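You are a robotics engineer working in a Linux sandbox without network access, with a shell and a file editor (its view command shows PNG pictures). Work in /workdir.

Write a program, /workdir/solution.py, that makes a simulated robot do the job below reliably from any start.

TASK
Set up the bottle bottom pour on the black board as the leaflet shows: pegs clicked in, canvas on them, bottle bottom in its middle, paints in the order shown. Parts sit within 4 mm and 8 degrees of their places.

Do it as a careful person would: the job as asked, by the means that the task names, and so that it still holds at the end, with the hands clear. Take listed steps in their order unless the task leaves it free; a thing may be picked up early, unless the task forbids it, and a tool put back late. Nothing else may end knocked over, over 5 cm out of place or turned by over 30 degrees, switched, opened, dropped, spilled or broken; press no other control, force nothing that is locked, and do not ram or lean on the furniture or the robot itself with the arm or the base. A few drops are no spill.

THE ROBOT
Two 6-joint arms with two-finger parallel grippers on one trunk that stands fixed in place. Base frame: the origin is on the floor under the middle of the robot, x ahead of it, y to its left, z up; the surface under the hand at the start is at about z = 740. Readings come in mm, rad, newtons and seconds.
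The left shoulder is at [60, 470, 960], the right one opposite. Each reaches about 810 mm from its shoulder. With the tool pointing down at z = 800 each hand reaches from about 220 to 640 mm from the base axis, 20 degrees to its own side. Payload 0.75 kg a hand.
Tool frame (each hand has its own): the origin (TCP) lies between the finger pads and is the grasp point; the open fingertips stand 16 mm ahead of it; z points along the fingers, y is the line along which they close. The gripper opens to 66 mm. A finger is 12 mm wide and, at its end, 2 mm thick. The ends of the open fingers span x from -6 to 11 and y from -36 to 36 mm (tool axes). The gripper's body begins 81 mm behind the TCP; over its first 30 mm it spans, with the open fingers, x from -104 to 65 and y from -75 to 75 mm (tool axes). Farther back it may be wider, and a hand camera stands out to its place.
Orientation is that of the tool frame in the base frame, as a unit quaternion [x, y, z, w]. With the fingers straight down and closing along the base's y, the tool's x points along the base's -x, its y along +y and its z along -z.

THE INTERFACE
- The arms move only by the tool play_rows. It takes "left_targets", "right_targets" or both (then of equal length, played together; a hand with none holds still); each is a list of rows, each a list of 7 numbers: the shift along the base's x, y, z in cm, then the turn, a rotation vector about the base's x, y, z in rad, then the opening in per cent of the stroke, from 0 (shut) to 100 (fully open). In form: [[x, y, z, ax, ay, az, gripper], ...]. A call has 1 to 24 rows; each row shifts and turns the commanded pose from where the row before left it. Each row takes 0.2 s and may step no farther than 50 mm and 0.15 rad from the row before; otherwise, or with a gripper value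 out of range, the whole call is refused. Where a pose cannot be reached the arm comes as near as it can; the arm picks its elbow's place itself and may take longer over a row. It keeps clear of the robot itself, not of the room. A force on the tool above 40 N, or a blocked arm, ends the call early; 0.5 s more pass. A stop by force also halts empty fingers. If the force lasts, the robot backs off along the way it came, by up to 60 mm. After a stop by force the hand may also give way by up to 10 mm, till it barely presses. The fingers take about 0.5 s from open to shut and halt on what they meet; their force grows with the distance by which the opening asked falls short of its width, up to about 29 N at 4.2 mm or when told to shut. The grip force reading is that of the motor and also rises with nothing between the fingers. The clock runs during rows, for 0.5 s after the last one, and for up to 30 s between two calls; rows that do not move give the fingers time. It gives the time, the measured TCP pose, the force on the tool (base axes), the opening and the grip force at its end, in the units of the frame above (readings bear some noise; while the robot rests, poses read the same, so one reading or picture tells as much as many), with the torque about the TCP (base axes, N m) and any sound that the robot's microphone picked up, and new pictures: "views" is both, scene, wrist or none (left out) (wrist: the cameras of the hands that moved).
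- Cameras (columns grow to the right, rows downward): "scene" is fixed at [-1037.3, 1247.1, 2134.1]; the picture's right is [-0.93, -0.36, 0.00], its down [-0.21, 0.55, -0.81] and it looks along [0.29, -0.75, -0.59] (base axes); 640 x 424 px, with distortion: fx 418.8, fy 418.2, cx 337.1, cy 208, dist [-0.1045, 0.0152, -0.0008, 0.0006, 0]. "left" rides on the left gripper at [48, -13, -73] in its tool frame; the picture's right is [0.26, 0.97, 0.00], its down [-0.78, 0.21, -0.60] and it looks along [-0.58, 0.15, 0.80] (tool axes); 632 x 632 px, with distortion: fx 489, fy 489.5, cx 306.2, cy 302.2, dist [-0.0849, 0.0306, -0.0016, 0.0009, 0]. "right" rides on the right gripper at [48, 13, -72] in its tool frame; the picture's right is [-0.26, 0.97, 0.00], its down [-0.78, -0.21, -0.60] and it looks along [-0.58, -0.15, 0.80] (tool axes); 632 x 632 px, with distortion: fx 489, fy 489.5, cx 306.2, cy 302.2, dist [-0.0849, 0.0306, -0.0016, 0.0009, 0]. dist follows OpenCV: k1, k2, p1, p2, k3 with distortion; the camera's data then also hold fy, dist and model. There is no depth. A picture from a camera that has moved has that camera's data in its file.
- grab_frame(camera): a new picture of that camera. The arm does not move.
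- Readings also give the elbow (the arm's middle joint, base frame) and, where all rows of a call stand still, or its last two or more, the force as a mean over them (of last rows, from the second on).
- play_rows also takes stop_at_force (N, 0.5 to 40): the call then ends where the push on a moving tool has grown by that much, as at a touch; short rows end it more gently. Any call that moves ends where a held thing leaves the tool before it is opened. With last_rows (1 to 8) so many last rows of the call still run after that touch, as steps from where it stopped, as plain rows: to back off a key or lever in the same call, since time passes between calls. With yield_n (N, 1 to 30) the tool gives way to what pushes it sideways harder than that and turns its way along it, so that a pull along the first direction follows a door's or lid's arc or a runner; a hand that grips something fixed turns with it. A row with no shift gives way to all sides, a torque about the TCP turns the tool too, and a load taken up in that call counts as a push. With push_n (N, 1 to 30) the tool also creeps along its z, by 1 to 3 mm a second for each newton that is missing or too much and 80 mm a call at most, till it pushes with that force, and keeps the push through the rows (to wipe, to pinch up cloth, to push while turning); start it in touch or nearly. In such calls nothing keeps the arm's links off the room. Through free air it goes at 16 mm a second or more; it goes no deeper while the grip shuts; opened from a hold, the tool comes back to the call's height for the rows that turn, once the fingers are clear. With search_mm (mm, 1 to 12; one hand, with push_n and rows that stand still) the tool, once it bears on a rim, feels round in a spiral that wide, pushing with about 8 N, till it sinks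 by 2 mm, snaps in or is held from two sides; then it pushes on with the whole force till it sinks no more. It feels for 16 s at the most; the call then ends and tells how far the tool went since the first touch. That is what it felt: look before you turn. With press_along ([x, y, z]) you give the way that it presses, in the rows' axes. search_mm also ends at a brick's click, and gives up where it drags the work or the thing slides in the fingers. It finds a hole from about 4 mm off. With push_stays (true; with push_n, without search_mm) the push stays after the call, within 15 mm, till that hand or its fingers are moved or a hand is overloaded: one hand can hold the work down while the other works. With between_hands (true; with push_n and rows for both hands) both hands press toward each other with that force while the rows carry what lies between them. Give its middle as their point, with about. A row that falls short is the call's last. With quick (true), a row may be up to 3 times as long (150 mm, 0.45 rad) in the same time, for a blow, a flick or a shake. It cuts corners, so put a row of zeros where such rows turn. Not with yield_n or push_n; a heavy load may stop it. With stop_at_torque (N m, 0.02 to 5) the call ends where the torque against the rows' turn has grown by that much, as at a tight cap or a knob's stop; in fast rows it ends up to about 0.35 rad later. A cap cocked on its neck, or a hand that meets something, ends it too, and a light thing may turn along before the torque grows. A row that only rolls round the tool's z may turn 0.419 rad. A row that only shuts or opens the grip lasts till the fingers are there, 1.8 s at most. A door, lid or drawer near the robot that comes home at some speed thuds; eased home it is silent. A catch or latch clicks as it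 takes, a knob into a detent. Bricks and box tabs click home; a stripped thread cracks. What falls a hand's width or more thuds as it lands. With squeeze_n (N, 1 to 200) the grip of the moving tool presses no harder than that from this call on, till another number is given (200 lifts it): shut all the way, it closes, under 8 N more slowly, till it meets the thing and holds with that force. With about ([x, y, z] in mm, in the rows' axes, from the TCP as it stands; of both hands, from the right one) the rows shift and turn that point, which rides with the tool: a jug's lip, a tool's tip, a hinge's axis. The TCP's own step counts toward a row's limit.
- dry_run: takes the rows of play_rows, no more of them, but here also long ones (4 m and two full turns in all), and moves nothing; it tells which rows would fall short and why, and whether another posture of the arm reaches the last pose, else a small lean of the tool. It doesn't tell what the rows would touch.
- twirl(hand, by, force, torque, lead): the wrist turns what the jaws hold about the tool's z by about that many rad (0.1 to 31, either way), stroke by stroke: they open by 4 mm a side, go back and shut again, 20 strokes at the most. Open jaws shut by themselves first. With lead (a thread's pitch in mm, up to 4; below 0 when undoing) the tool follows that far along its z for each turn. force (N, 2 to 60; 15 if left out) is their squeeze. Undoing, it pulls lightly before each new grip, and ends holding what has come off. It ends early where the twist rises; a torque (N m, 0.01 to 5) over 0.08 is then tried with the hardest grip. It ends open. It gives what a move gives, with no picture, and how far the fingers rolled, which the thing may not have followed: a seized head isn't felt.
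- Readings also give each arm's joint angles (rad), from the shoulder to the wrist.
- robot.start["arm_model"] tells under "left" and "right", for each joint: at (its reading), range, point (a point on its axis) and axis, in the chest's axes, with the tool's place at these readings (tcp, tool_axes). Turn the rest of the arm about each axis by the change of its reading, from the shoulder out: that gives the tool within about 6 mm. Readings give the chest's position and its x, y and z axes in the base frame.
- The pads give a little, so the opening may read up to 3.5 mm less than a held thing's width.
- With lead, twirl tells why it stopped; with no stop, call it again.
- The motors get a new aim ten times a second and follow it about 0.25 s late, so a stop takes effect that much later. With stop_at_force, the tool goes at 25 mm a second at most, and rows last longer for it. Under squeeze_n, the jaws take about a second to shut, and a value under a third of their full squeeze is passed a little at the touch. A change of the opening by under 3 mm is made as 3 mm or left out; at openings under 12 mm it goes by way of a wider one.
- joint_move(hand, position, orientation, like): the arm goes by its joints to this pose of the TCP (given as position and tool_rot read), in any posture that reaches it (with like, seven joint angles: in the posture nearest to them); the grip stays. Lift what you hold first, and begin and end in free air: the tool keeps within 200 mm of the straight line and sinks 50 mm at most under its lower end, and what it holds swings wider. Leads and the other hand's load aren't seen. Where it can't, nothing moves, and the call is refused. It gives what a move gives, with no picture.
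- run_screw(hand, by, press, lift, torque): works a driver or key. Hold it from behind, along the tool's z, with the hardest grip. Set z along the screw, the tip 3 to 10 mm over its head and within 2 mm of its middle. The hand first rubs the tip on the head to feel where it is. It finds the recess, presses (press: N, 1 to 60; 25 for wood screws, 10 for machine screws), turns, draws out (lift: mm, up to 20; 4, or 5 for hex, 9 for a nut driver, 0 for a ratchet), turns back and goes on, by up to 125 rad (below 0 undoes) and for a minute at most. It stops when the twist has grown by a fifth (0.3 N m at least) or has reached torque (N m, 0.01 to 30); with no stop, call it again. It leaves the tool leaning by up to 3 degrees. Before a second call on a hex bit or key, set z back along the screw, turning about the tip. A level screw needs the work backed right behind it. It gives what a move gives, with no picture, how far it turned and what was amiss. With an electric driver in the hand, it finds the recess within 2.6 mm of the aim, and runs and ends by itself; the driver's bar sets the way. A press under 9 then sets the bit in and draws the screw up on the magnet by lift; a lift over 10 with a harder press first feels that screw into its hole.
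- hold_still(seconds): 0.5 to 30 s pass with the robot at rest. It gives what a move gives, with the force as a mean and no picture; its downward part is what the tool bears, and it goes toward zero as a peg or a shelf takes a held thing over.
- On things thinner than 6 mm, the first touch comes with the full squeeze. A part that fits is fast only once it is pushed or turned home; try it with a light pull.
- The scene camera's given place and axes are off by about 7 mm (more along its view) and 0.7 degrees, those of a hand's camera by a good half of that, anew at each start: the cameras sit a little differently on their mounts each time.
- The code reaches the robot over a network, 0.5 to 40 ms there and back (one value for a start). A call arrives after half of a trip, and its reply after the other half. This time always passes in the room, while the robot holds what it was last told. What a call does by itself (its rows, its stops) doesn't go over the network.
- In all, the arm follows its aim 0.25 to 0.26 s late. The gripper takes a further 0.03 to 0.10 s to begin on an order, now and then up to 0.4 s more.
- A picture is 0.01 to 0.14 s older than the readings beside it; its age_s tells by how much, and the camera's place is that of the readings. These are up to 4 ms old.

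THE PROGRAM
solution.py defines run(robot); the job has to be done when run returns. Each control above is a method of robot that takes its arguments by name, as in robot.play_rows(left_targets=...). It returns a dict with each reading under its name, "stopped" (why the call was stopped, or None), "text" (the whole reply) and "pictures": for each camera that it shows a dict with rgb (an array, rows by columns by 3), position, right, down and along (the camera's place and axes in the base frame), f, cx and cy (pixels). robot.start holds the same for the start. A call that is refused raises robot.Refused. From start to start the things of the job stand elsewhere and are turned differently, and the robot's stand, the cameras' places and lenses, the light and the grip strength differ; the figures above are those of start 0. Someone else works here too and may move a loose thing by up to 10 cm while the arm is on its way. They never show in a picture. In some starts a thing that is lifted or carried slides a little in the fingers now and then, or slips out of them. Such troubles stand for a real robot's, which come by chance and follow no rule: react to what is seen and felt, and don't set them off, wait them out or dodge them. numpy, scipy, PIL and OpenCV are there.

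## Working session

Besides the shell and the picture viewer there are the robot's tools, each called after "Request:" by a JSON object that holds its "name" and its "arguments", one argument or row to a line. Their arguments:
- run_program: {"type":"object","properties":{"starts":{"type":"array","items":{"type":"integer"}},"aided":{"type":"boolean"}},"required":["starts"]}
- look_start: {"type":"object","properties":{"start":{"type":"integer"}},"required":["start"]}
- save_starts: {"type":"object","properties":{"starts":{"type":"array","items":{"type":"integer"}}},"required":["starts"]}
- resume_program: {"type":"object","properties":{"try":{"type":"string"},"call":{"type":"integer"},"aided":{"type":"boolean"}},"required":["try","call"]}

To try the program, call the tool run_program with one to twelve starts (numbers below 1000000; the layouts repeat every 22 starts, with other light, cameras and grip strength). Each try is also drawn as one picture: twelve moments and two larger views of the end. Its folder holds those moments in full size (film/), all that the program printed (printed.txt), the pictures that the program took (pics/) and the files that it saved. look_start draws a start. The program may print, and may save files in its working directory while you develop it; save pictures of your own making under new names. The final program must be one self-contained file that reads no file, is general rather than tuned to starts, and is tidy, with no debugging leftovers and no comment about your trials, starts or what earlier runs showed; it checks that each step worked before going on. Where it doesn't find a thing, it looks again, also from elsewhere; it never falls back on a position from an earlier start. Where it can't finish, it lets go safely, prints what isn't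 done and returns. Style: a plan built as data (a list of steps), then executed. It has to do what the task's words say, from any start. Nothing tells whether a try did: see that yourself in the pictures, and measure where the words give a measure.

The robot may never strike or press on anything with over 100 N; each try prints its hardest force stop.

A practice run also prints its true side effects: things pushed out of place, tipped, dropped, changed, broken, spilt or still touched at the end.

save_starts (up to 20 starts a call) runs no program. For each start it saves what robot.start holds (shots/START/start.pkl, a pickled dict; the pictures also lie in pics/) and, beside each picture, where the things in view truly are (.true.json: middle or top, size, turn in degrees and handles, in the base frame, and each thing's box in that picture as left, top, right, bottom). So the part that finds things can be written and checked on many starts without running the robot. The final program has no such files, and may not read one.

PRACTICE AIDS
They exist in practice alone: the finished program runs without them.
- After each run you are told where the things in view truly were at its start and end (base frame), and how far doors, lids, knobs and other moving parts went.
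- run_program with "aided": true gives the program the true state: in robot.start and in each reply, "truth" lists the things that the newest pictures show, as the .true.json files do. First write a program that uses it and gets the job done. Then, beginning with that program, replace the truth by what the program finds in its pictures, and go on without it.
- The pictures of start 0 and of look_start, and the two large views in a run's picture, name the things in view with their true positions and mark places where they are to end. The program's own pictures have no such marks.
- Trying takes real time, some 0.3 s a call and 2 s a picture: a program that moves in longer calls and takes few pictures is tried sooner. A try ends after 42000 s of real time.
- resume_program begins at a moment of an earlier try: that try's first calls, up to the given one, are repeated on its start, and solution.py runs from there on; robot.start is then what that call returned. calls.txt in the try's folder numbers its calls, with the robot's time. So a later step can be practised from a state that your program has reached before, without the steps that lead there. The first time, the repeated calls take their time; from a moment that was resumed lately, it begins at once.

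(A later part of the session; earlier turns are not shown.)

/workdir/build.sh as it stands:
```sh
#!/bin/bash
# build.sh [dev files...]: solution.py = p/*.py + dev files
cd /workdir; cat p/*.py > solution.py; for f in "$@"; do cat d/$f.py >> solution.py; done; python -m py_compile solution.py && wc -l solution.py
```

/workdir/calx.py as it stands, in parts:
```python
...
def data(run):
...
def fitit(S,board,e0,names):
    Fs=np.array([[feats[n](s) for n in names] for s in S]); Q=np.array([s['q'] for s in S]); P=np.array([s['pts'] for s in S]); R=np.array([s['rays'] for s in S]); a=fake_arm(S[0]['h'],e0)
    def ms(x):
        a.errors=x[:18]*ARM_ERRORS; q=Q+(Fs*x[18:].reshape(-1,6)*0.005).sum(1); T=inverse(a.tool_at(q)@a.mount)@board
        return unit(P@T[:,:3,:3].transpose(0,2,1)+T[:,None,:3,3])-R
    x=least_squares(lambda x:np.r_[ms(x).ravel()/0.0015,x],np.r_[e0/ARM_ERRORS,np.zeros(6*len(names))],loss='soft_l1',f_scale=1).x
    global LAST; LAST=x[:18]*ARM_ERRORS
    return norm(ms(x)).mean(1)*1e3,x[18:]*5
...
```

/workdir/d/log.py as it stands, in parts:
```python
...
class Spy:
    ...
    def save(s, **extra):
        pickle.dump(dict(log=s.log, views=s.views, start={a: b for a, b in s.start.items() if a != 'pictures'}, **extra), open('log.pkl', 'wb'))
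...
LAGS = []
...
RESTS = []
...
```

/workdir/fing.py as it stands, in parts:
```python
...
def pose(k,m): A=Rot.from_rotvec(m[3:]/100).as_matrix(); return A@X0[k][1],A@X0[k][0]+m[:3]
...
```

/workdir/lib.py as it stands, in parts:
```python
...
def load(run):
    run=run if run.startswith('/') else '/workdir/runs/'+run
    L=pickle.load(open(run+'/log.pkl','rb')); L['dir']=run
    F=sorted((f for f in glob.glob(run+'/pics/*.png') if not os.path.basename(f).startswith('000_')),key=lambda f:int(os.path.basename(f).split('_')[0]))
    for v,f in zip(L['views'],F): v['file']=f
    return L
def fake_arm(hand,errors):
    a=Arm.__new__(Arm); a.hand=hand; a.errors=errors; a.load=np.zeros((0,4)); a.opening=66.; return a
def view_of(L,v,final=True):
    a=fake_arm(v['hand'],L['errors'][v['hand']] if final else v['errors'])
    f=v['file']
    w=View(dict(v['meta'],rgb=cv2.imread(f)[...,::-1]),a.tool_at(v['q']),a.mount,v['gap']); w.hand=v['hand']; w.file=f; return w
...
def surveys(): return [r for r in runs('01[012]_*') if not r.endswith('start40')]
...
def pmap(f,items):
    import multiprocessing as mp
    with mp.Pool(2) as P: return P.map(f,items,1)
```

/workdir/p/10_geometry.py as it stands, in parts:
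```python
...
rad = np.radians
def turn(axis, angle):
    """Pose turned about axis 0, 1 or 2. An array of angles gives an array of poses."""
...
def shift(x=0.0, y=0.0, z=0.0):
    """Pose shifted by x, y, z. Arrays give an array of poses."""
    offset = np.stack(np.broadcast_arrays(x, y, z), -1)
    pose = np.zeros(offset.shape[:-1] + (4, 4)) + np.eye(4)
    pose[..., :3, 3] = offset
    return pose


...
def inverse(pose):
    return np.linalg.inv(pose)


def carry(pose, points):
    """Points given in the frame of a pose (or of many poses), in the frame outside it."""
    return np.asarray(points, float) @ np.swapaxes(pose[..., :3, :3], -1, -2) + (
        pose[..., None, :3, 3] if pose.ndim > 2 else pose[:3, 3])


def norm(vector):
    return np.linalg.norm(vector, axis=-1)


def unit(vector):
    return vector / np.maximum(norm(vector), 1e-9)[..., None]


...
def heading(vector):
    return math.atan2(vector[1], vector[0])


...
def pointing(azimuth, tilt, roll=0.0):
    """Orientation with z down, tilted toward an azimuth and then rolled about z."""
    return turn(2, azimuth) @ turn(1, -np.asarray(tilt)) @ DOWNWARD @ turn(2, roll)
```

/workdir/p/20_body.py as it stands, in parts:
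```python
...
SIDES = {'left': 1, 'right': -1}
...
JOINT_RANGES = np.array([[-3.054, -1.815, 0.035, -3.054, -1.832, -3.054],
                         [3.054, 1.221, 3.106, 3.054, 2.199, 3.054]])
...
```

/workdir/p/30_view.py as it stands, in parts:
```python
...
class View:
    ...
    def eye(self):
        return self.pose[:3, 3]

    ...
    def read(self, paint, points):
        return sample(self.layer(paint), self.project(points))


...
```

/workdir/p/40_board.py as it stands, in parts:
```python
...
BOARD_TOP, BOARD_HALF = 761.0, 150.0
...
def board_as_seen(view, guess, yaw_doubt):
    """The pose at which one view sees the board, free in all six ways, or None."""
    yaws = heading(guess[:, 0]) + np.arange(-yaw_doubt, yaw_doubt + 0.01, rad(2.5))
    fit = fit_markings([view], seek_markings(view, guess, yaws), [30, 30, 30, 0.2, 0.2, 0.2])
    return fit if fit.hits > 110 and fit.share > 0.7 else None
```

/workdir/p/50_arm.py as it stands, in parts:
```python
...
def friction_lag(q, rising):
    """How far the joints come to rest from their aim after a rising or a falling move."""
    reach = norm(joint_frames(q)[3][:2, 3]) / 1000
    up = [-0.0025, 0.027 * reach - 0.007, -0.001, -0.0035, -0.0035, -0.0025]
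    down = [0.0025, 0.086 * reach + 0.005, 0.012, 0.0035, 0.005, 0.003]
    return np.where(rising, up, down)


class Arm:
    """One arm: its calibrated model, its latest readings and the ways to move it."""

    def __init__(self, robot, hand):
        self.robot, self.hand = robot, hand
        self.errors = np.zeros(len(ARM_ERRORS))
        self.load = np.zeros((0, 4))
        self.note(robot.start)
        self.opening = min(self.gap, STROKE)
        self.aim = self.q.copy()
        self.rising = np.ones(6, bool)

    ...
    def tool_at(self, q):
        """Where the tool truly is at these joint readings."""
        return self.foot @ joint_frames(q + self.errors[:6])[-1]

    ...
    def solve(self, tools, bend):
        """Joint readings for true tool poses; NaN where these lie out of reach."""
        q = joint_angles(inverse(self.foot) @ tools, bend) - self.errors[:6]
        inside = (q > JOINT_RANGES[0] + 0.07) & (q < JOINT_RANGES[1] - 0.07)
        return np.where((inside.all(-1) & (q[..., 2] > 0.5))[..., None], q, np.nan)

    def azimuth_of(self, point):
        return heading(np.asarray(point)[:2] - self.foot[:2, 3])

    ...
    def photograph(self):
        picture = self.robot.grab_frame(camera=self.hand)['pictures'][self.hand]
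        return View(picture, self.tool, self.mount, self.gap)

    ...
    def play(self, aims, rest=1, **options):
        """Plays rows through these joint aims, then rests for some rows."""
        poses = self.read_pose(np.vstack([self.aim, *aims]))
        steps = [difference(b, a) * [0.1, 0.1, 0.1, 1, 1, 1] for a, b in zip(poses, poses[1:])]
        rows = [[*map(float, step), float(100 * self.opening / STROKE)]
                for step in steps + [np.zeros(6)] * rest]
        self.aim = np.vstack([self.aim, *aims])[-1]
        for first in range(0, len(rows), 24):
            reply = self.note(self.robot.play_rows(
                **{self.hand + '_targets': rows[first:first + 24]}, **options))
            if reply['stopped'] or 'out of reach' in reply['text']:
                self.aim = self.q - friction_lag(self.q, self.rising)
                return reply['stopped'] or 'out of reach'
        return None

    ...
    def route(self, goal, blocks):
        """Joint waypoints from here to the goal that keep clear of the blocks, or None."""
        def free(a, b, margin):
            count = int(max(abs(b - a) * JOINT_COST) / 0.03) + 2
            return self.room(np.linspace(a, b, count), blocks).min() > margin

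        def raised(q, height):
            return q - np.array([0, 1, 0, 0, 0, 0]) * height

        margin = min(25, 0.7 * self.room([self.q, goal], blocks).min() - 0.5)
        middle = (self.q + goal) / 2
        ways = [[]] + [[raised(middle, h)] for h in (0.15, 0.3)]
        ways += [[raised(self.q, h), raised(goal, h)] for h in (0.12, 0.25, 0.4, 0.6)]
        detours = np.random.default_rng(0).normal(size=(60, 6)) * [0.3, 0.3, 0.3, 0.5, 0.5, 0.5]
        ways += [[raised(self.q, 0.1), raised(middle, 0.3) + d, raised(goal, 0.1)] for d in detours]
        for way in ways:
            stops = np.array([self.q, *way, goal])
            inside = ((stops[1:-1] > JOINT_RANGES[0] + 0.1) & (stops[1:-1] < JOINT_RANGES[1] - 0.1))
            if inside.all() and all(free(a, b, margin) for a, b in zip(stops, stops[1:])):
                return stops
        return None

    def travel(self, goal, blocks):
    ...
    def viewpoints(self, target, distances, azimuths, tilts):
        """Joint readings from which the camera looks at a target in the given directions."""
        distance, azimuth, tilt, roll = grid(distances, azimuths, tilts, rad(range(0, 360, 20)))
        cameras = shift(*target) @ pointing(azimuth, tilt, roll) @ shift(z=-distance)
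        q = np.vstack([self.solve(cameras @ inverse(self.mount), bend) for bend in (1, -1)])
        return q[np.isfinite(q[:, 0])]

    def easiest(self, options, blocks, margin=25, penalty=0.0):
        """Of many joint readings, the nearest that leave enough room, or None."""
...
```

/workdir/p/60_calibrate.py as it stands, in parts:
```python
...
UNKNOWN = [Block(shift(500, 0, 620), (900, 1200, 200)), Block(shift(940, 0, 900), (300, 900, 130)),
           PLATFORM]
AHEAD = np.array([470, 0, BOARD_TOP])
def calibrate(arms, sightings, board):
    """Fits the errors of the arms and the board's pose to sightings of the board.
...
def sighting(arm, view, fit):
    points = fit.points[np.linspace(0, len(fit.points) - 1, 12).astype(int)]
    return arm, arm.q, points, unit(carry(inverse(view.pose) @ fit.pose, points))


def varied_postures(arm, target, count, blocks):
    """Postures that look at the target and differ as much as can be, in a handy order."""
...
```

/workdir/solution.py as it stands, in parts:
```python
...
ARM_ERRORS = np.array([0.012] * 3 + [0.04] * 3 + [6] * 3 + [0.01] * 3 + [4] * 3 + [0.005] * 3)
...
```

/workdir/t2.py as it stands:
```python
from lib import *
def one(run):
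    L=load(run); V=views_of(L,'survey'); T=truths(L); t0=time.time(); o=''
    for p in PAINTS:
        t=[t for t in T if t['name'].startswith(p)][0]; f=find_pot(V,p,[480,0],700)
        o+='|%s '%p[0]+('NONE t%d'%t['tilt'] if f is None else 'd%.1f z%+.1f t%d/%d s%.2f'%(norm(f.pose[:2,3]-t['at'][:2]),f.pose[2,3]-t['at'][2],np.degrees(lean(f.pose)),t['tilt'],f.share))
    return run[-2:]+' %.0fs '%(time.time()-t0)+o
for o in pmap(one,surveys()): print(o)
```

```bash
cd /workdir && cat > t3.py <<'E'
from lib import *
L=load('012_start43')
for v in L['views'][:16]:
    print(v['call'],v['hand'],[(t['centre'],t['yaw']) for t in v['truth'] if 'black' in t['name']], L['log'][v['call']-2][2][v['hand']+'_force'], v['meta']['age_s'])
for run in surveys():
    L=load(run); print(run[-2:],*[(L['errors'][h]/ARM_ERRORS).round(1) for h in SIDES])
E
python t3.py | cut -c1-260 | sed 's/  */ /g'
```

```text
11 left [([442.0, -54.0, 750.0], -92.0)] [-9.1, 9.2, -3.4] 0.026
14 left [([442.0, -54.0, 750.0], -92.0)] [-7.1, 13.2, 0.6] 0.026
18 left [([442.0, -54.0, 750.0], -92.0)] [-5.6, 22.0, -4.4] 0.052
23 left [([442.0, -54.0, 750.0], -92.0)] [-5.7, 20.2, -6.6] 0.039
27 left [([442.0, -54.0, 750.0], -92.0)] [-2.6, 0.9, 0.1] 0.022
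31 left [([442.0, -54.0, 750.0], -92.0)] [17.2, -7.4, -3.6] 0.035
35 left [([442.0, -54.0, 750.0], -92.0)] [10.3, -6.5, -4.8] 0.022
39 left [([442.0, -54.0, 750.0], -92.0)] [-7.7, 8.1, 0.0] 0.045
43 left [([442.0, -54.0, 750.0], -92.0)] [0.4, -0.5, 1.8] 0.035
47 left [([442.0, -54.0, 750.0], -92.0)] [1.0, 11.5, 1.5] 0.041
52 left [([442.0, -54.0, 750.0], -92.0)] [-14.0, 4.1, 1.5] 0.034
58 left [([442.0, -54.0, 750.0], -92.0)] [0.7, -15.2, -4.5] 0.037
62 left [([442.0, -54.0, 750.0], -92.0)] [3.0, -11.0, -5.7] 0.037
70 right [([442.0, -54.0, 750.0], -92.0)] [-9.0, -5.6, 0.6] 0.034
74 right [([442.0, -54.0, 750.0], -92.0)] [-1.0, -11.6, 0.6] 0.044
78 right [([442.0, -54.0, 750.0], -92.0)] [-0.4, -18.9, 0.4] 0.043
t0 [ 0. 0.5 0.1 0.3 -0.7 -0.4 -0.3 0.4 0.1 -0.1 -0.8 0. 0.1 -0.4 -0.3 -1. -0.8 -0. ] [-0.4 0.6 -0.1 1.1 -0.7 0.4 0.3 -0.4 0. 0.6 -0.8 -0.7 1.1 0.2 -2.4 -1.6 0.7 0.1]
23 [-0. -0.6 0.2 1.1 0.1 -0.1 -0.1 -0.3 0.2 0.4 1.7 -0. 0.8 1.1 -1.4 0.1 0.7 -0.1] [-0.2 1. -0.4 0.9 -1. 0.9 0.1 0.3 0.6 2.6 1.1 -0.3 -0.7 -0.5 -0.9 2.8 2.2 0.1]
24 [-0.4 0.1 -0.4 -0. -0.7 -0.5 -1. 0.5 -0.2 -0.6 0.7 -0.7 0.7 -1.2 0.5 1. -0.2 -0. ] [-0.9 1.3 -0.1 0.9 0.9 -0.7 1. -0.5 0.1 1.7 -1.5 -1.5 -0.2 0.1 -0.1 -1.1 -0.8 -0.1]
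25 [ 0. -0.8 0.3 -0.2 -0. 0.4 0. -0. 0. 0.5 1.5 0.1 0.3 -0.1 -1.7 -0.6 1.5 0.1] [-0. -0.1 -0.1 -0.2 0.4 -0.2 -0. 0. -0.1 -0.1 0.3 -0.1 -0.1 0.3 0.4 0. -1.7 -0.1]
26 [ 0.8 -0.4 -0.4 -0.5 0.6 -1. -0.2 0.4 -0.1 -0.9 2.1 1.4 0.5 -1.3 -1.1 -0.3 1. -0.1] [-1.1 0.6 -0.1 2.1 -0.5 -0.1 0.2 -0.4 -0. 1.3 -1.4 -1.8 -0.9 -0.4 0.6 0.2 -0.5 -0. ]
27 [ 0.4 0.9 -0.9 -1. -0.9 1. 0.1 -0.1 0.1 -1.2 -0.2 0.7 0.4 -0.5 -0.4 -2.6 0.2 0.2] [-0.3 0.2 -0.2 -0.3 -0.5 0.2 -0.1 0.1 -0.1 0.4 -0. -0.5 -1. -0.1 -0.6 -0.9 -2.7 0. ]
28 [ 0.7 -0.1 -0.2 -1.1 0.1 0.9 0.7 0.1 0. -0.6 0.6 1.2 -1.1 0.4 0.6 -0.1 0.1 0.1] [ 0.2 0.1 0.2 -0.2 -1.1 -0. -0.7 -0.1 0.1 0.6 0.5 0.3 -0. -0.1 -0.1 -1.3 -0.6 0. ]
29 [-0.6 1.2 -0.7 0.4 -1.3 -1.3 -1.2 0.3 0.3 -0.2 -0.9 -1. -0.4 0.7 1.6 1.4 2. -0.2] [-0.9 0.4 -0.1 0.9 0.6 -0.4 1.2 -0.3 -0.2 1.2 -0.6 -1.4 -1. -0.2 1.3 -0.6 -0.2 -0.1]
30 [ 1.1 1.6 -0.5 -0.4 1.6 0.8 1.1 0.3 0.2 -1.3 -1.5 1.7 -0.9 -0. -0.2 -1.1 0.3 0.1] [ 0.3 0.8 -0.2 0.4 -1.3 -0.2 -1.1 -0.3 0.3 0.7 -0.8 0.6 -0.6 -0.8 0.4 -3.1 -0.6 0. ]
31 [-0.2 0.6 -0.1 0.5 0.2 -1.1 0.5 -0.2 -0.1 -0.1 -0.8 -0.3 0. 0.8 0.3 1.4 -0.3 -0.2] [ 0.9 0. -0.1 -1. -0.8 0.4 -0.5 0.2 -0.1 0.3 1.1 1.4 -0.5 -0.5 0.3 -1.3 -2. 0.1]
32 [-1.7 1. -0.9 2.6 -0.2 -0.4 -1.5 -0.4 -0.2 0.8 -1.4 -2.5 -0.3 -1.1 1.1 0.1 -0.4 0. ] [-0.4 -0. 0.8 0.6 0.4 -1.2 1.5 0.4 0. 1.2 -0.2 -0.7 1.1 0.4 -1. 2.5 -0.5 -0.2]
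33 [ 0.5 -0.4 0.4 0. 0.3 1. 0.5 -0.6 0.2 0.2 0.4 0.8 0. -1.1 -0.6 -1.9 1.2 0.2] [ 0.1 0.7 0. -0.1 -0.8 0. -0.5 0.6 -0.6 1.3 -1.6 0.2 1. -1.1 -0.8 -1.3 0.5 0.1]
34 [ 0.1 0.3 -0.4 -0.2 -0.2 -1.2 0.1 1. -0.1 0.1 -0.2 0.2 -0.9 0. -0.1 1.8 0.8 -0.1] [-0. 1.3 -0.5 1.1 -1. 0.3 -0.1 -1. 0.3 -0.1 -2.4 -0.1 -0.2 -1.1 0.5 -2.4 -0.5 0.1]
35 [ 0.3 -0.6 0.2 -0.7 0.4 0.8 0.9 -0. 0.2 0. 1.6 0.6 0.9 -0.1 -1.6 -0.1 0.2 0.1] [ 0.8 -0. 0.4 -1.4 -0.4 0.1 -0.9 0. -0. -0.4 -0.2 1.4 0.3 0.1 1. -1.6 -1.2 0. ]
36 [-0.6 -0.1 -0.3 1.6 0. -0.3 -0.4 -0.4 -0.2 0.2 1.2 -1. -0.7 0. 0.8 0.8 1.9 -0. ] [ 0.1 -0.3 0.1 0.2 -0.3 -0.7 0.4 0.4 -0.1 -0.2 0.5 0.1 1.4 0.3 -1.3 -0.3 -1.2 -0.1]
37 [ 0. 0.4 0.2 -0.1 -0.6 0.4 -0.7 0.6 0.2 -0.2 -0.7 0. 1. -0.1 -1.6 -1.5 1. 0. ] [-1.1 -0.1 0.1 1.7 0.2 0.9 0.7 -0.6 -0.2 1.3 -0.1 -1.7 0.3 0.8 -0.2 -0. -0.6 0.1]
38 [ 0.6 1.2 -0.9 -1.5 -1. 1.9 0. 0.3 0.2 -2.1 -0.4 1.1 0.2 0.3 -0.3 0.9 -0. 0.2] [-0.6 -0. -0.5 0.2 -0.1 -0.6 -0. -0.3 -0.2 0.3 0.6 -1. 0.8 0.3 1.4 -0.1 -1. -0.1]
39 [ 0.3 0.2 -0.6 -0.8 -0.5 -1.6 -0.1 0.5 -0. -1.1 0.6 0.6 0.1 -1.2 0.1 -2.2 0.2 -0.1] [-0.5 -0.3 0.6 0.7 -0.6 0.1 0.1 -0.5 0.2 0.2 0.1 -0.8 0.8 0.4 0.6 -0.1 0.1 -0. ]
41 [-0.8 0.1 -0.2 1.4 -0.2 1.1 -0.2 -0.2 -0.1 0.9 -0.1 -1.4 -2.8 0. 1.7 -1.2 0.2 0.2] [ 0.5 -0.2 -0.5 -0.5 -0.3 1.1 0.2 0.2 -0.1 -0. 1.6 0.9 -0. 0.2 -0.3 -1. -1.7 0.1]
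42 [ 0.6 0.2 0.4 -0. 0.5 2.4 0.3 0.2 0.1 -0.7 -0.1 1. 0.1 0.4 0.4 0.8 -0.5 0.2] [-0.2 0.5 -0.5 1. -0.7 1.1 -0.3 -0.2 0. 0.6 -0.2 -0.3 1. -0.3 -1. 1.3 0.1 0.2]
43 [-0.4 5.7 -1.9 1.9 1. 0.5 0.4 -0.5 1.1 -5. -3.9 -0.7 1.7 -2.7 -2.1 -2.7 -0.5 0.2] [ 1. -0.3 -0.1 -1.2 -0.5 -1.4 -0.4 0.5 -0.2 -0.7 0.7 1.6 0.1 -0.1 -1. -0.9 -0.8 -0.2]
```

```bash
cd /workdir && cat > t3.py <<'E'
from calx import *
import calx
S,board,E=data('012_start43')
Sl=[s for s in S if s['h']=='left']
for drop in ([],[4],[3,4],[2,3,4],[0,1,2,3,4],[5,6,7,8,9,10,11,12]):
    m,x=fitit([s for i,s in enumerate(Sl) if i not in drop],board,np.zeros(18),['none']); print(drop,m.round(1),(calx.LAST/ARM_ERRORS).round(1))
ARM_ERRORS[:]*=5
m,x=fitit([s for i,s in enumerate(Sl) if i not in [4]],board,np.zeros(18),['none']); print(m.round(1),(calx.LAST/ARM_ERRORS*5).round(1))
L=load('012_start43')
print([ (v['meta']['f'],v['meta']['dist']) for v in L['views'][:1]])
for i,v in enumerate(L['views'][:13]):
    w=view_of(L,v); f=board_as_seen(w,L['board'],0); print(i,f.hits,f.in_sight, (Sl[i]['dq']).round(2), (Sl[i]['q']-Sl[i]['aim']).round(3))
E
python t3.py | cut -c1-260 | sed 's/  */ /g'
```

```text
[] [ 1.1 3.8 2.3 3.6 17.6 3.1 4.3 2.5 3.7 2.9 5.6 4.4 1.4] [-0.6 5.2 -1.7 1.8 1. 0.5 0.5 -0.5 1. -4.6 -3.5 -0.2 1.5 -2.8 -2. -2.7 -0.2 0.1]
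[4] [1. 3.2 3. 4.4 2.5 4.4 2.3 3.9 3. 4.2 4.3 0.9] [-0.7 4. -1.2 1.8 1. 0.4 0.8 -0.5 0.7 -3.4 -2.7 -0.3 1.3 -2.9 -1.8 -2.8 0. 0.1]
[3, 4] [1.5 1.6 6.3 1.7 1.3 2.3 6.1 1.8 4.4 2.1 0.5] [-0.9 1.3 0.1 1.8 1. 0.4 1.6 -1.1 0.5 -0.3 -0.9 -0.3 1.2 -2.6 -1.9 -1.9 0.8 0.1]
[2, 3, 4] [0.8 1.4 2.3 0.8 2.8 6.1 1.7 3.9 1.2 0.8] [-0.9 0.6 0.6 1.9 1. 0.5 1.9 -1.5 0.3 0. -0.1 -0.3 1.3 -2.4 -2.1 -1.4 0.8 0.1]
[0, 1, 2, 3, 4] [2.2 1.3 4. 3.4 1.4 4. 0.8 1. ] [-0.3 0.5 0.6 1.9 1. 0.5 0.9 -2.2 0.1 -0.3 0.2 -0.1 1.3 -3. -2. -3.5 0.6 0.1]
[5, 6, 7, 8, 9, 10, 11, 12] [3.2 1.8 1.7 1.7 3.8] [-0. 5.6 -3.6 2.1 1.2 0.7 -0.7 -0.6 1.1 -5. 0.8 -0. 1.5 -2.4 -3. -2.5 1.3 0.1]
[1.1 3.2 3. 4. 2.6 4.6 2.2 3.6 3. 4.3 4.3 1. ] [-0.7 4.5 -1.4 1.8 1. 0.4 0.7 -0.5 0.6 -4.1 -3. -0.3 1.4 -2.9 -1.9 -3. -0.1 0.1]
[(489.0, array([-0.08, 0.03, -0. , 0. , 0. ]))]
0 259 260 [-0.35 0.31 -0.35 -0.3 -0.16 -0.94] [0. 0. 0.01 0. 0.01 0. ]
1 207 208 [-0.29 0.38 -0.2 0.51 -0.26 -0.64] [ 0. 0.01 0.01 -0.01 0.01 0.01]
2 239 239 [-0.16 0.19 -0.42 0.12 0.47 0.41] [ 0. 0.01 0.01 -0. -0. -0.01]
3 283 284 [ 0.02 0.02 -0.01 0.21 0.02 1.24] [-0. 0.01 0.03 -0.01 -0.01 -0. ]
4 270 271 [ 0.32 0.05 -0.01 -0.84 0.11 -1.36] [-0. -0.03 0.01 0.01 0. -0. ]
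5 257 264 [ 0.11 -0.22 0.49 -0.15 -0.14 0.2 ] [-0. 0.04 -0. 0.01 0. -0. ]
6 263 264 [-0.15 -0.25 0.43 -0.34 -0.38 0.16] [ 0. 0.04 -0. 0.01 0. -0. ]
7 262 263 [-0.08 0.03 -0.23 1.01 -0.24 1.3 ] [ 0. 0. 0.02 -0. 0. 0. ]
8 283 284 [-0. 0.06 0.08 0.81 -0.1 -1.02] [-0. 0.01 -0. 0.01 0.01 -0.01]
9 252 253 [-0.35 0.07 -0.08 -0.09 0.58 0.24] [ 0. 0.01 0.01 -0. -0. -0. ]
10 230 231 [ 0.39 0.03 -0.07 0.08 -0.87 0.52] [-0. 0.01 0.01 0. 0. -0. ]
11 205 206 [-0.29 -0. -0. -0.89 -0. -1.22] [ 0. 0.04 0. -0. 0. 0. ]
12 219 220 [ 0.19 -0.22 0.37 0.49 0.33 -0.28] [-0. 0.03 -0. -0. 0. -0. ]
```

```bash
cd /workdir && python - <<'E'
import re
s=open('p/50_arm.py').read()
s=s.replace("""                self.aim = self.q - friction_lag(self.q, self.rising)
                return reply['stopped'] or 'out of reach'""","""                self.aim = self.q.copy()
                return reply['stopped'] or 'out of reach'""")
s=s.replace("""            inside = ((stops[1:-1] > JOINT_RANGES[0] + 0.1) & (stops[1:-1] < JOINT_RANGES[1] - 0.1))
            if inside.all() and all(free(a, b, margin) for a, b in zip(stops, stops[1:])):""","""            if usable(stops[1:-1]).all() and all(free(a, b, margin) for a, b in zip(stops, stops[1:])):""")
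s=s.replace("""        inside = (q > JOINT_RANGES[0] + 0.07) & (q < JOINT_RANGES[1] - 0.07)
        return np.where((inside.all(-1) & (q[..., 2] > 0.5))[..., None], q, np.nan)""","""        return np.where(usable(q)[..., None], q, np.nan)""")
s=s.replace("""class Arm:""","""def usable(q):
    \"\"\"Whether joint readings keep off the end stops and off a stretched elbow.\"\"\"
    inside = (q > JOINT_RANGES[0] + 0.07) & (q < JOINT_RANGES[1] - 0.07)
    return inside.all(-1) & (q[..., 2] > 0.5)


class Arm:""")
open('p/50_arm.py','w').write(s)
E
cat > d/bigcal.py <<'E'
def park(arm):
    s = SIDES[arm.hand]
    arm.travel(arm.solve(shift(330, 470 * s, 1010) @ pointing(0, 0.3), 1), UNKNOWN)
def body(robot, arms, out):
    for a in arms: park(a)
    board = None; S = []; robot.tag = 'cal'
    for a in arms:
        if board is None:
            a.travel(a.easiest(a.viewpoints(AHEAD, [430], [a.azimuth_of(AHEAD)], rad([15])), UNKNOWN), UNKNOWN)
            v = a.photograph(); f = board_as_seen(v, shift(*AHEAD), math.pi)
            S.append(sighting(a, v, f)); board = shift(*f.pose[:2, 3], BOARD_TOP) @ turn(2, heading(f.pose[:, 0]))
        o = []
        for q in varied_postures(a, board[:3, 3], 44, UNKNOWN):
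            try: a.travel(q, UNKNOWN)
            except Trouble as e: print(str(e)[:200]); continue
            v = a.photograph(); f = board_as_seen(v, board, rad(10))
            o.append(f and f.hits)
            if f: S.append(sighting(a, v, f))
            if f and len(o) in (2, 5): board, m = calibrate(arms, S, board)
        board, m = calibrate(arms, S, board); print('miss', (m * 1e3).max().round(2), (m * 1e3).mean().round(2))
        park(a)
    out['board'] = board
E
./build.sh log bigcal
```

```text
1004 solution.py
```

Request:
{"name": "run_program", "arguments": {
  "starts": [43,34,33]
}}

```text
start 43: the program crashed; ended at 0 s after 0 calls; force stops 0; side effects: none; picture: runs/013_start43/film.png
truly, at the start (base frame, mm): black pouring board middle [442.0, -54.0, 750.0], turned -92.0 degrees; small blank canvas middle [494.0, 263.0, 787.0], turned -98.0 degrees; small bottle bottom middle [520.0, -448.0, 762.0], turned 88.0 degrees; navy paint pot middle [634.0, -359.0, 760.0], turned 93.0 degrees; white paint pot middle [461.0, -271.0, 775.0], turned 72.0 degrees; turquoise paint pot middle [422.0, -504.0, 760.0], turned -179.0 degrees; green paint pot middle [560.0, -285.0, 775.0], turned -15.0 degrees; yellow paint pot middle [365.0, -322.0, 775.0], turned 113.0 degrees; red peg middle [370.0, 183.0, 759.0], turned 86.0 degrees; red peg middle [399.0, 332.0, 758.0], turned 41.0 degrees; red peg middle [305.0, 326.0, 758.0], turned 1.0 degrees; red peg middle [397.0, 277.0, 758.0], turned 12.0 degrees; paint pot board middle [433.0, -344.0, 744.0], turned -90.0 degrees; canvas board middle [444.0, 270.0, 759.0], turned -98.0 degrees
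truly, at the end (base frame, mm): black pouring board middle [442.0, -54.0, 750.0], turned -92.0 degrees; small blank canvas middle [494.0, 263.0, 787.0], turned -98.0 degrees; small bottle bottom middle [520.0, -448.0, 762.0], turned 88.0 degrees; navy paint pot middle [634.0, -359.0, 760.0], turned 93.0 degrees; white paint pot middle [461.0, -271.0, 775.0], turned 72.0 degrees; turquoise paint pot middle [422.0, -504.0, 760.0], turned -179.0 degrees; green paint pot middle [560.0, -285.0, 775.0], turned -15.0 degrees; yellow paint pot middle [365.0, -322.0, 775.0], turned 113.0 degrees; red peg middle [370.0, 183.0, 759.0], turned 86.0 degrees; red peg middle [399.0, 332.0, 758.0], turned 41.0 degrees; red peg middle [305.0, 326.0, 758.0], turned 1.0 degrees; red peg middle [397.0, 277.0, 758.0], turned 12.0 degrees; paint pot board middle [433.0, -344.0, 744.0], turned -90.0 degrees; canvas board middle [444.0, 270.0, 759.0], turned -98.0 degrees
Traceback (most recent call last):
KeyError: 'run'

start 34: the program crashed; ended at 0 s after 0 calls; force stops 0; side effects: none; picture: runs/013_start34/film.png
truly, at the start (base frame, mm): black pouring board middle [448.0, 0.0, 750.0], turned -90.0 degrees; small blank canvas middle [498.0, 300.0, 787.0], turned -90.0 degrees; small bottle bottom middle [305.0, -274.0, 762.0], turned -6.0 degrees; navy paint pot middle [533.0, -298.0, 775.0], turned 84.0 degrees; white paint pot middle [431.0, -198.0, 775.0], turned 85.0 degrees; turquoise paint pot middle [303.0, -386.0, 775.0], turned -118.0 degrees; green paint pot middle [509.0, -220.0, 775.0], turned 116.0 degrees; yellow paint pot middle [645.0, -198.0, 760.0], turned -62.0 degrees; red peg middle [266.0, 428.0, 750.0], turned 150.0 degrees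; red peg middle [279.0, 348.0, 750.0], turned -155.0 degrees; red peg middle [310.0, 162.0, 749.0], turned 81.0 degrees; red peg middle [356.0, 450.0, 749.0], turned 111.0 degrees; canvas board middle [448.0, 300.0, 759.0], turned -90.0 degrees; paint pot board middle [448.0, -300.0, 744.0], turned -90.0 degrees
truly, at the end (base frame, mm): black pouring board middle [448.0, 0.0, 750.0], turned -90.0 degrees; small blank canvas middle [498.0, 300.0, 787.0], turned -90.0 degrees; small bottle bottom middle [305.0, -274.0, 762.0], turned -6.0 degrees; navy paint pot middle [533.0, -298.0, 775.0], turned 84.0 degrees; white paint pot middle [431.0, -198.0, 775.0], turned 85.0 degrees; turquoise paint pot middle [303.0, -386.0, 775.0], turned -118.0 degrees; green paint pot middle [509.0, -220.0, 775.0], turned 116.0 degrees; yellow paint pot middle [645.0, -198.0, 760.0], turned -62.0 degrees; red peg middle [266.0, 428.0, 750.0], turned 150.0 degrees; red peg middle [279.0, 348.0, 750.0], turned -155.0 degrees; red peg middle [310.0, 162.0, 749.0], turned 81.0 degrees; red peg middle [356.0, 450.0, 749.0], turned 111.0 degrees; canvas board middle [448.0, 300.0, 759.0], turned -90.0 degrees; paint pot board middle [448.0, -300.0, 744.0], turned -90.0 degrees
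Traceback (most recent call last):
KeyError: 'run'

start 33: the program crashed; ended at 0 s after 0 calls; force stops 0; side effects: none; picture: runs/013_start33/film.png
truly, at the start (base frame, mm): black pouring board middle [421.0, 64.0, 750.0], turned -91.0 degrees; small blank canvas middle [498.0, 355.0, 787.0], turned -87.0 degrees; small bottle bottom middle [318.0, -167.0, 762.0], turned 127.0 degrees; navy paint pot middle [434.0, -396.0, 761.0], turned -70.0 degrees; white paint pot middle [571.0, -288.0, 775.0], turned 163.0 degrees; turquoise paint pot middle [319.0, -308.0, 775.0], turned -61.0 degrees; green paint pot middle [491.0, -301.0, 775.0], turned 25.0 degrees; yellow paint pot middle [466.0, -216.0, 775.0], turned 151.0 degrees; red peg middle [360.0, 444.0, 758.0], turned -86.0 degrees; red peg middle [281.0, 345.0, 749.0], turned 176.0 degrees; red peg middle [374.0, 295.0, 758.0], turned -2.0 degrees; red peg middle [307.0, 491.0, 749.0], turned 125.0 degrees; canvas board middle [448.0, 353.0, 759.0], turned -87.0 degrees; paint pot board middle [459.0, -230.0, 744.0], turned -85.0 degrees
truly, at the end (base frame, mm): black pouring board middle [421.0, 64.0, 750.0], turned -91.0 degrees; small blank canvas middle [498.0, 355.0, 787.0], turned -87.0 degrees; small bottle bottom middle [318.0, -167.0, 762.0], turned 127.0 degrees; navy paint pot middle [434.0, -396.0, 761.0], turned -70.0 degrees; white paint pot middle [571.0, -288.0, 775.0], turned 163.0 degrees; turquoise paint pot middle [319.0, -308.0, 775.0], turned -61.0 degrees; green paint pot middle [491.0, -301.0, 775.0], turned 25.0 degrees; yellow paint pot middle [466.0, -216.0, 775.0], turned 151.0 degrees; red peg middle [360.0, 444.0, 758.0], turned -86.0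 degrees; red peg middle [281.0, 345.0, 749.0], turned 176.0 degrees; red peg middle [374.0, 295.0, 758.0], turned -2.0 degrees; red peg middle [307.0, 491.0, 749.0], turned 125.0 degrees; canvas board middle [448.0, 353.0, 759.0], turned -87.0 degrees; paint pot board middle [459.0, -230.0, 744.0], turned -85.0 degrees
Traceback (most recent call last):
KeyError: 'run'
```

```bash
cd /workdir && grep -n "def run" d/*.py; sed -n '1,7p' d/survey.py; cat > d/body.py <<'E'
def run(robot):
    robot = Spy(robot); arms = [Arm(robot, h) for h in SIDES]; out = {}
    try:
        body(robot, arms, out)
    finally:
        robot.save(lags=LAGS, rests=RESTS, errors={a.hand: a.errors for a in arms}, **out)
E
./build.sh log body bigcal
```

```text
d/survey.py:1:def run(robot):
def run(robot):
    robot = Spy(robot); arms = [Arm(robot, h) for h in SIDES]; out = {}
    try:
        body(robot, arms, out)
    finally:
        robot.save(lags=LAGS, rests=RESTS, errors={a.hand: a.errors for a in arms}, **out)
def park(arm):
1010 solution.py
```

Request:
{"name": "run_program", "arguments": {
  "starts": [43,34]
}}

```text
start 43: the program ran to its end; ended at 330 s after 324 calls; force stops 0; side effects: none; picture: runs/014_start43/film.png
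truly, at the start (base frame, mm): black pouring board middle [442.0, -54.0, 750.0], turned -92.0 degrees; small blank canvas middle [494.0, 263.0, 787.0], turned -98.0 degrees; small bottle bottom middle [520.0, -448.0, 762.0], turned 88.0 degrees; navy paint pot middle [634.0, -359.0, 760.0], turned 93.0 degrees; white paint pot middle [461.0, -271.0, 775.0], turned 72.0 degrees; turquoise paint pot middle [422.0, -504.0, 760.0], turned -179.0 degrees; green paint pot middle [560.0, -285.0, 775.0], turned -15.0 degrees; yellow paint pot middle [365.0, -322.0, 775.0], turned 113.0 degrees; red peg middle [370.0, 183.0, 759.0], turned 86.0 degrees; red peg middle [399.0, 332.0, 758.0], turned 41.0 degrees; red peg middle [305.0, 326.0, 758.0], turned 1.0 degrees; red peg middle [397.0, 277.0, 758.0], turned 12.0 degrees; paint pot board middle [433.0, -344.0, 744.0], turned -90.0 degrees; canvas board middle [444.0, 270.0, 759.0], turned -98.0 degrees
truly, at the end (base frame, mm): black pouring board middle [442.0, -54.0, 750.0], turned -92.0 degrees; small blank canvas middle [494.0, 263.0, 787.0], turned -98.0 degrees; small bottle bottom middle [520.0, -448.0, 762.0], turned 88.0 degrees; navy paint pot middle [634.0, -359.0, 760.0], turned 93.0 degrees; white paint pot middle [461.0, -271.0, 775.0], turned 72.0 degrees; turquoise paint pot middle [422.0, -504.0, 760.0], turned -179.0 degrees; green paint pot middle [560.0, -285.0, 775.0], turned -15.0 degrees; yellow paint pot middle [365.0, -322.0, 775.0], turned 113.0 degrees; red peg middle [370.0, 183.0, 759.0], turned 86.0 degrees; paint pot board middle [433.0, -344.0, 744.0], turned -90.0 degrees; canvas board middle [444.0, 270.0, 759.0], turned -98.0 degrees
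miss 10.87 2.65
miss 10.86 1.64

start 34: the program ran to its end; ended at 301 s after 310 calls; force stops 0; side effects: none; picture: runs/014_start34/film.png
truly, at the start (base frame, mm): black pouring board middle [448.0, 0.0, 750.0], turned -90.0 degrees; small blank canvas middle [498.0, 300.0, 787.0], turned -90.0 degrees; small bottle bottom middle [305.0, -274.0, 762.0], turned -6.0 degrees; navy paint pot middle [533.0, -298.0, 775.0], turned 84.0 degrees; white paint pot middle [431.0, -198.0, 775.0], turned 85.0 degrees; turquoise paint pot middle [303.0, -386.0, 775.0], turned -118.0 degrees; green paint pot middle [509.0, -220.0, 775.0], turned 116.0 degrees; yellow paint pot middle [645.0, -198.0, 760.0], turned -62.0 degrees; red peg middle [266.0, 428.0, 750.0], turned 150.0 degrees; red peg middle [279.0, 348.0, 750.0], turned -155.0 degrees; red peg middle [310.0, 162.0, 749.0], turned 81.0 degrees; red peg middle [356.0, 450.0, 749.0], turned 111.0 degrees; canvas board middle [448.0, 300.0, 759.0], turned -90.0 degrees; paint pot board middle [448.0, -300.0, 744.0], turned -90.0 degrees
truly, at the end (base frame, mm): black pouring board middle [448.0, 0.0, 750.0], turned -90.0 degrees; small blank canvas middle [498.0, 300.0, 787.0], turned -90.0 degrees; navy paint pot middle [533.0, -298.0, 775.0], turned 84.0 degrees; white paint pot middle [431.0, -198.0, 775.0], turned 85.0 degrees; turquoise paint pot middle [303.0, -386.0, 775.0], turned -118.0 degrees; green paint pot middle [509.0, -220.0, 775.0], turned 116.0 degrees; yellow paint pot middle [645.0, -198.0, 760.0], turned -62.0 degrees; red peg middle [266.0, 428.0, 750.0], turned 150.0 degrees; red peg middle [279.0, 348.0, 750.0], turned -155.0 degrees; red peg middle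 [310.0, 162.0, 749.0], turned 81.0 degrees; red peg middle [356.0, 450.0, 749.0], turned 111.0 degrees; paint pot board middle [448.0, -300.0, 744.0], turned -90.0 degrees; canvas board middle [448.0, 300.0, 759.0], turned -90.0 degrees
miss 1.45 0.64
miss 8.03 0.96
```

```bash
cd /workdir && cat > t3.py <<'E'
from calx import *
import calx
def job(a):
    run,h=a
    S,board,E=data(run); S=[s for s in S if s['h']==h]; names=[]; o=[]
    m,x=fitit(S,board,E[h],['none']); o.append('%s %s none mean %.2f med %.2f max %.1f'%(run,h,m.mean(),np.median(m),m.max()))
    for k in range(4):
        R=[(fitit(S,board,E[h],names+[n]),n) for n in feats if n not in names]
        R.sort(key=lambda r:r[0][0].mean()); (m,x),n=R[0]; names.append(n)
        o.append('   +%s mean %.2f max %.1f (next %s)  %s'%(n,m.mean(),m.max(),' '.join('%s %.2f'%(r[1],r[0][0].mean()) for r in R[1:3]),x[-6:].round(1)))
    return '\n'.join(o)
for r in ('014_start43','014_start34'): data(r)
for o in pmap(job,[(r,h) for r in ('014_start43','014_start34') for h in SIDES]): print(o)
E
OMP_NUM_THREADS=1 python t3.py | cut -c1-260 
```

```text
014_start43 left none mean 2.63 med 1.81 max 11.0
   +sin mean 2.05 max 10.0 (next cos2 2.29 gain 2.33)  [ 5.   0.1 -7.  -1.7  0.3  0.5]
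   +cos2 mean 1.94 max 9.9 (next gain 1.96 sin2 2.00)  [ 0.4 -1.8 -9.8 -0.4  0.2 -0.6]
   +agevel mean 1.87 max 10.6 (next sin2 1.87 vel 1.88)  [-2.2 -0.4  3.2 -0.1  0.9  2.4]
   +gain mean 1.81 max 10.3 (next sin2 1.81 sag 1.82)  [-6.6 -7.9 -4.1  1.2 -1.4 -0.6]
014_start43 right none mean 0.60 med 0.57 max 1.5
   +sin mean 0.56 max 1.3 (next cos2 0.57 cos 0.58)  [-0.8  0.4 -0.6 -0.2 -0.1  0.1]
   +cos2 mean 0.53 max 1.3 (next cos 0.55 sag 0.55)  [-1.  -0.8 -0.6  0.2  0.1  0.2]
   +sin2 mean 0.50 max 1.1 (next gain 0.50 cos 0.51)  [ 0.1  2.4 -0.1  0.2 -0.4  0.1]
   +dir mean 0.48 max 1.0 (next cos 0.48 vel 0.48)  [-0.   0.1 -0.  -0.2 -0.1  0.1]
014_start34 left none mean 0.63 med 0.60 max 1.5
   +sin mean 0.59 max 1.0 (next sag 0.60 gain 0.60)  [ 1.1  0.8 -0.4 -0.1 -0.5 -0.6]
   +agevel mean 0.57 max 1.1 (next sag 0.57 gain 0.57)  [-1.2 -0.2 -0.1 -0.8 -0.7 -0.4]
   +vel mean 0.55 max 1.1 (next sag 0.55 gain 0.55)  [ 0.6 -0.7 -1.   0.7 -0.8 -0.2]
   +sag mean 0.52 max 1.1 (next gain 0.53 dir 0.54)  [ 0.  -0.3 -0.6 -1.  -0.3 -0.3]
014_start34 right none mean 1.29 med 1.06 max 8.2
   +sin mean 1.10 max 8.2 (next cos2 1.13 cos 1.15)  [ 2.4  2.  -2.1 -0.7 -0.1 -0.3]
   +cos2 mean 1.03 max 8.0 (next cos 1.03 agevel 1.08)  [ 0.5 -0.7  0.2  0.6  0.1  0.2]
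   +vel mean 0.99 max 7.5 (next agevel 0.99 sag 1.01)  [ 0.9  0.9  0.9  0.4  0.7 -0.3]
   +sag mean 0.96 max 7.0 (next gsign 0.96 dir 0.98)  [ 0.   1.1  2.8  2.   0.5 -0.8]
```

```bash
cd /workdir && cat > t3.py <<'E'
from calx import *
import calx
for run,h in (('014_start43','left'),('014_start34','right')):
    S,board,E=data(run); S=[s for s in S if s['h']==h]
    m,x=fitit(S,board,E[h],['none'])
    for it in range(3):
        keep=m<np.percentile(m,65); fitit([s for s,k in zip(S,keep) if k],board,E[h],['none']); a=fake_arm(h,calx.LAST)
        def ms(s,dq): return unit(carry(inverse(a.tool_at(s['q']+dq)@a.mount)@board,s['pts']))-s['rays']
        m=np.array([norm(ms(s,0)).mean()*1e3 for s in S])
    print(run,(calx.LAST/ARM_ERRORS).round(1))
    for i in np.argsort(-m)[:20 if h=='left' else 8]:
        s=S[i]; best=[]
        for j in range(6):
            r=least_squares(lambda d:ms(s,np.eye(6)[j]*d).ravel()*1e3,[0.]); best.append((norm(ms(s,np.eye(6)[j]*r.x)).mean()*1e3,j,r.x[0]*1e3))
        best.sort(); print('%2d m%.1f'%(i,m[i]),'q',s['q'].round(2),'dq',np.sign(s['dq'].round(2)).astype(int),'g',s['g'][1:].round(2),' '.join('j%d %+.0f>%.1f'%(j,d,r) for r,j,d in best[:2]))
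E
OMP_NUM_THREADS=1 python t3.py | sed 's/  */ /g'| cut -c1-260 
```

```text
014_start43 [-0.5 0.4 0.4 1.8 1. 0.5 0.6 -0.8 0.3 0.8 -0.2 -0.2 1.4 -2. -1.8 -0.6 0.3 0.1]
18 m11.8 q [-0.85 0.35 1.88 1.72 0.08 0.63] dq [-1 -1 1 -1 1 -1] g [ 6.38 3.15 0. -0.07 0.04] j1 -6>3.0 j2 -5>4.0
24 m8.2 q [-0.85 0.35 1.89 -1.41 -0.09 -2.52] dq [ 1 0 1 1 -1 -1] g [6.35 3.12 0. 0.07 0.04] j1 -4>2.6 j2 -4>2.9
38 m6.9 q [-1.1 1.02 0.56 0.55 1.33 1.83] dq [ 1 0 -1 -1 -1 -1] g [ 9.31 3.51 -0.26 0.11 0. ] j4 +5>4.3 j2 +3>4.4
39 m6.5 q [-0.6 1.04 0.52 -0.71 1.84 0.15] dq [ 1 1 -1 -1 1 -1] g [ 9.13 3.3 0.42 -0.06 -0.05] j1 +4>2.9 j5 -10>3.6
35 m6.4 q [-1.08 0.81 0.5 0.31 1.93 0.7 ] dq [-1 1 -1 1 1 1] g [ 8.5 3.27 -0.14 0. 0.01] j2 +4>3.2 j4 +5>3.3
23 m6.3 q [-1.09 0.35 1.88 -1.76 0.09 -0.07] dq [1 1 1 1 1 1] g [ 6.39 3.17 -0.02 -0.08 -0.06] j2 -3>0.8 j1 -4>1.8
17 m5.4 q [-0.52 0.74 1.28 1.85 -0.87 1.24] dq [-1 1 -1 1 1 -1] g [8.3 3.31 0.41 0.12 0.03] j2 -4>1.6 j1 -3>3.4
13 m5.3 q [-0.77 0.16 1.96 0.21 0.09 2.19] dq [ 1 -1 1 -1 -1 -1] g [5.53 3.35 0.04 0.46 0.04] j0 -3>1.4 j3 -5>4.7
12 m4.3 q [-1.18 0.22 1.77 0.97 0.27 2.75] dq [ 0 -1 1 1 -1 1] g [ 6.08 3.56 -0.16 0.21 -0.04] j3 -5>1.5 j1 +3>2.0
32 m3.5 q [-0.56 0.91 0.85 -1.11 1.24 -1.54] dq [-1 1 -1 1 -1 -1] g [ 8.98 3.47 0.49 -0.02 0. ] j0 +2>1.6 j3 +2>2.4
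34 m3.5 q [-1. 0.76 0.58 -0.22 1.25 -2.13] dq [-1 -1 -1 1 1 -1] g [ 8.64 3.59 0.07 0.29 -0.03] j2 +3>1.6 j4 +3>1.8
40 m3.4 q [-1.57 1.03 0.7 -1.82 -1.48 -1.09] dq [-1 1 1 -1 -1 -1] g [ 9.14 3.33 -0.58 0.09 -0.04] j3 +3>0.4 j1 -3>1.1
36 m3.4 q [-1.42 0.87 0.72 0.69 1.88 0.31] dq [-1 1 1 1 -1 -1] g [ 8.66 3.26 -0.38 -0.1 0.04] j2 +3>1.2 j1 +2>1.6
28 m2.9 q [-0.58 0.67 1.31 -1.05 0.7 -2.41] dq [ 1 1 -1 -1 1 1] g [8.11 3.4 0.33 0.02 0.04] j4 -2>1.3 j0 +1>1.4
16 m2.8 q [-0.39 0.58 1.53 1.77 -1.39 2.7 ] dq [ 1 1 -1 1 -1 1] g [ 7.32 2.98 0.5 0.28 -0.04] j3 -3>0.9 j1 -2>1.3
30 m2.4 q [-0.69 0.16 2.17 -1.88 0.77 0.01] dq [-1 -1 1 -1 1 1] g [ 5.09 2.9 0.26 -0.37 -0.05] j0 -1>1.1 j5 -3>1.6
25 m2.3 q [-1.25 0.42 1.88 -1.59 -0.82 -2.67] dq [-1 1 -1 -1 -1 -1] g [ 6.44 2.86 -0.31 0.27 0.04] j3 +3>0.7 j1 -1>0.9
11 m2.1 q [-1.18 0.3 1.57 0.57 1.16 0.55] dq [ 1 -1 -1 -1 -1 -1] g [ 6.33 3.39 -0.25 0.09 0.04] j3 -2>0.6 j0 -1>0.8
33 m2.0 q [-0.87 0.8 1. -0.58 0.93 -1.49] dq [-1 -1 1 1 -1 1] g [ 8.77 3.56 0.2 0.2 -0.03] j0 +1>1.4 j3 +1>1.7
20 m2.0 q [-1.14 0.19 1.81 -0.32 0.42 -1.27] dq [ 1 1 -1 -1 -1 -1] g [ 5.85 3.49 0. 0.4 -0.05] j0 -1>0.5 j3 -3>1.0
014_start34 [-0.6 0.6 -0.1 1.1 -1. 0.1 -0.2 -0.3 0.1 -0. -1.2 -0.2 0.1 -0.7 0.8 0. -1.1 0. ]
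27 m8.6 q [ 1.02 0.21 2.11 -0.62 -0.12 2.46] dq [-1 -1 -1 -1 1 1] g [5.41 2.97 0.02 0.39 0.06] j0 -4>3.8 j5 -11>6.5
28 m2.8 q [ 0.85 0.42 1.89 1.03 -0.14 2.55] dq [-1 1 -1 1 -1 1] g [ 6.54 2.96 0.03 0.26 -0.02] j2 -1>0.6 j1 -1>0.8
33 m2.7 q [ 1.38 0.59 1.57 1.75 -0.89 0.92] dq [-1 1 -1 -1 1 -1] g [7.41 3.04 0.42 0.23 0.06] j3 -2>0.6 j1 -2>0.8
 8 m2.6 q [ 0.74 0.06 1.94 -0.11 0.23 -2.68] dq [-1 -1 -1 1 -1 -1] g [ 5.09 3.53 -0.01 0.45 -0.02] j0 +2>0.8 j3 +3>1.4
12 m2.4 q [ 0.6 0.58 1.58 -1.9 -0.58 -1.35] dq [ 1 1 -1 -1 1 1] g [ 7.46 3.13 -0.26 0.06 -0.02] j2 -1>0.7 j1 -1>1.5
32 m2.1 q [ 1.54 0.46 1.75 1.79 -1.43 2.29] dq [ 1 1 -1 1 -1 -1] g [ 6.48 2.71 0.47 0.34 -0.01] j3 -2>0.7 j1 -2>0.9
34 m2.1 q [ 1.53 0.99 0.79 1.82 -1.72 1.44] dq [ 1 1 -1 1 -1 1] g [8.89 3.17 0.57 0.15 0.03] j3 -2>0.7 j0 -1>1.2
14 m2.0 q [ 1.22 0.02 2.37 -1.87 0.82 -0.46] dq [-1 -1 1 -1 -1 1] g [ 4.06 2.7 0.28 -0.4 -0.02] j4 +2>0.7 j0 -1>1.4
```

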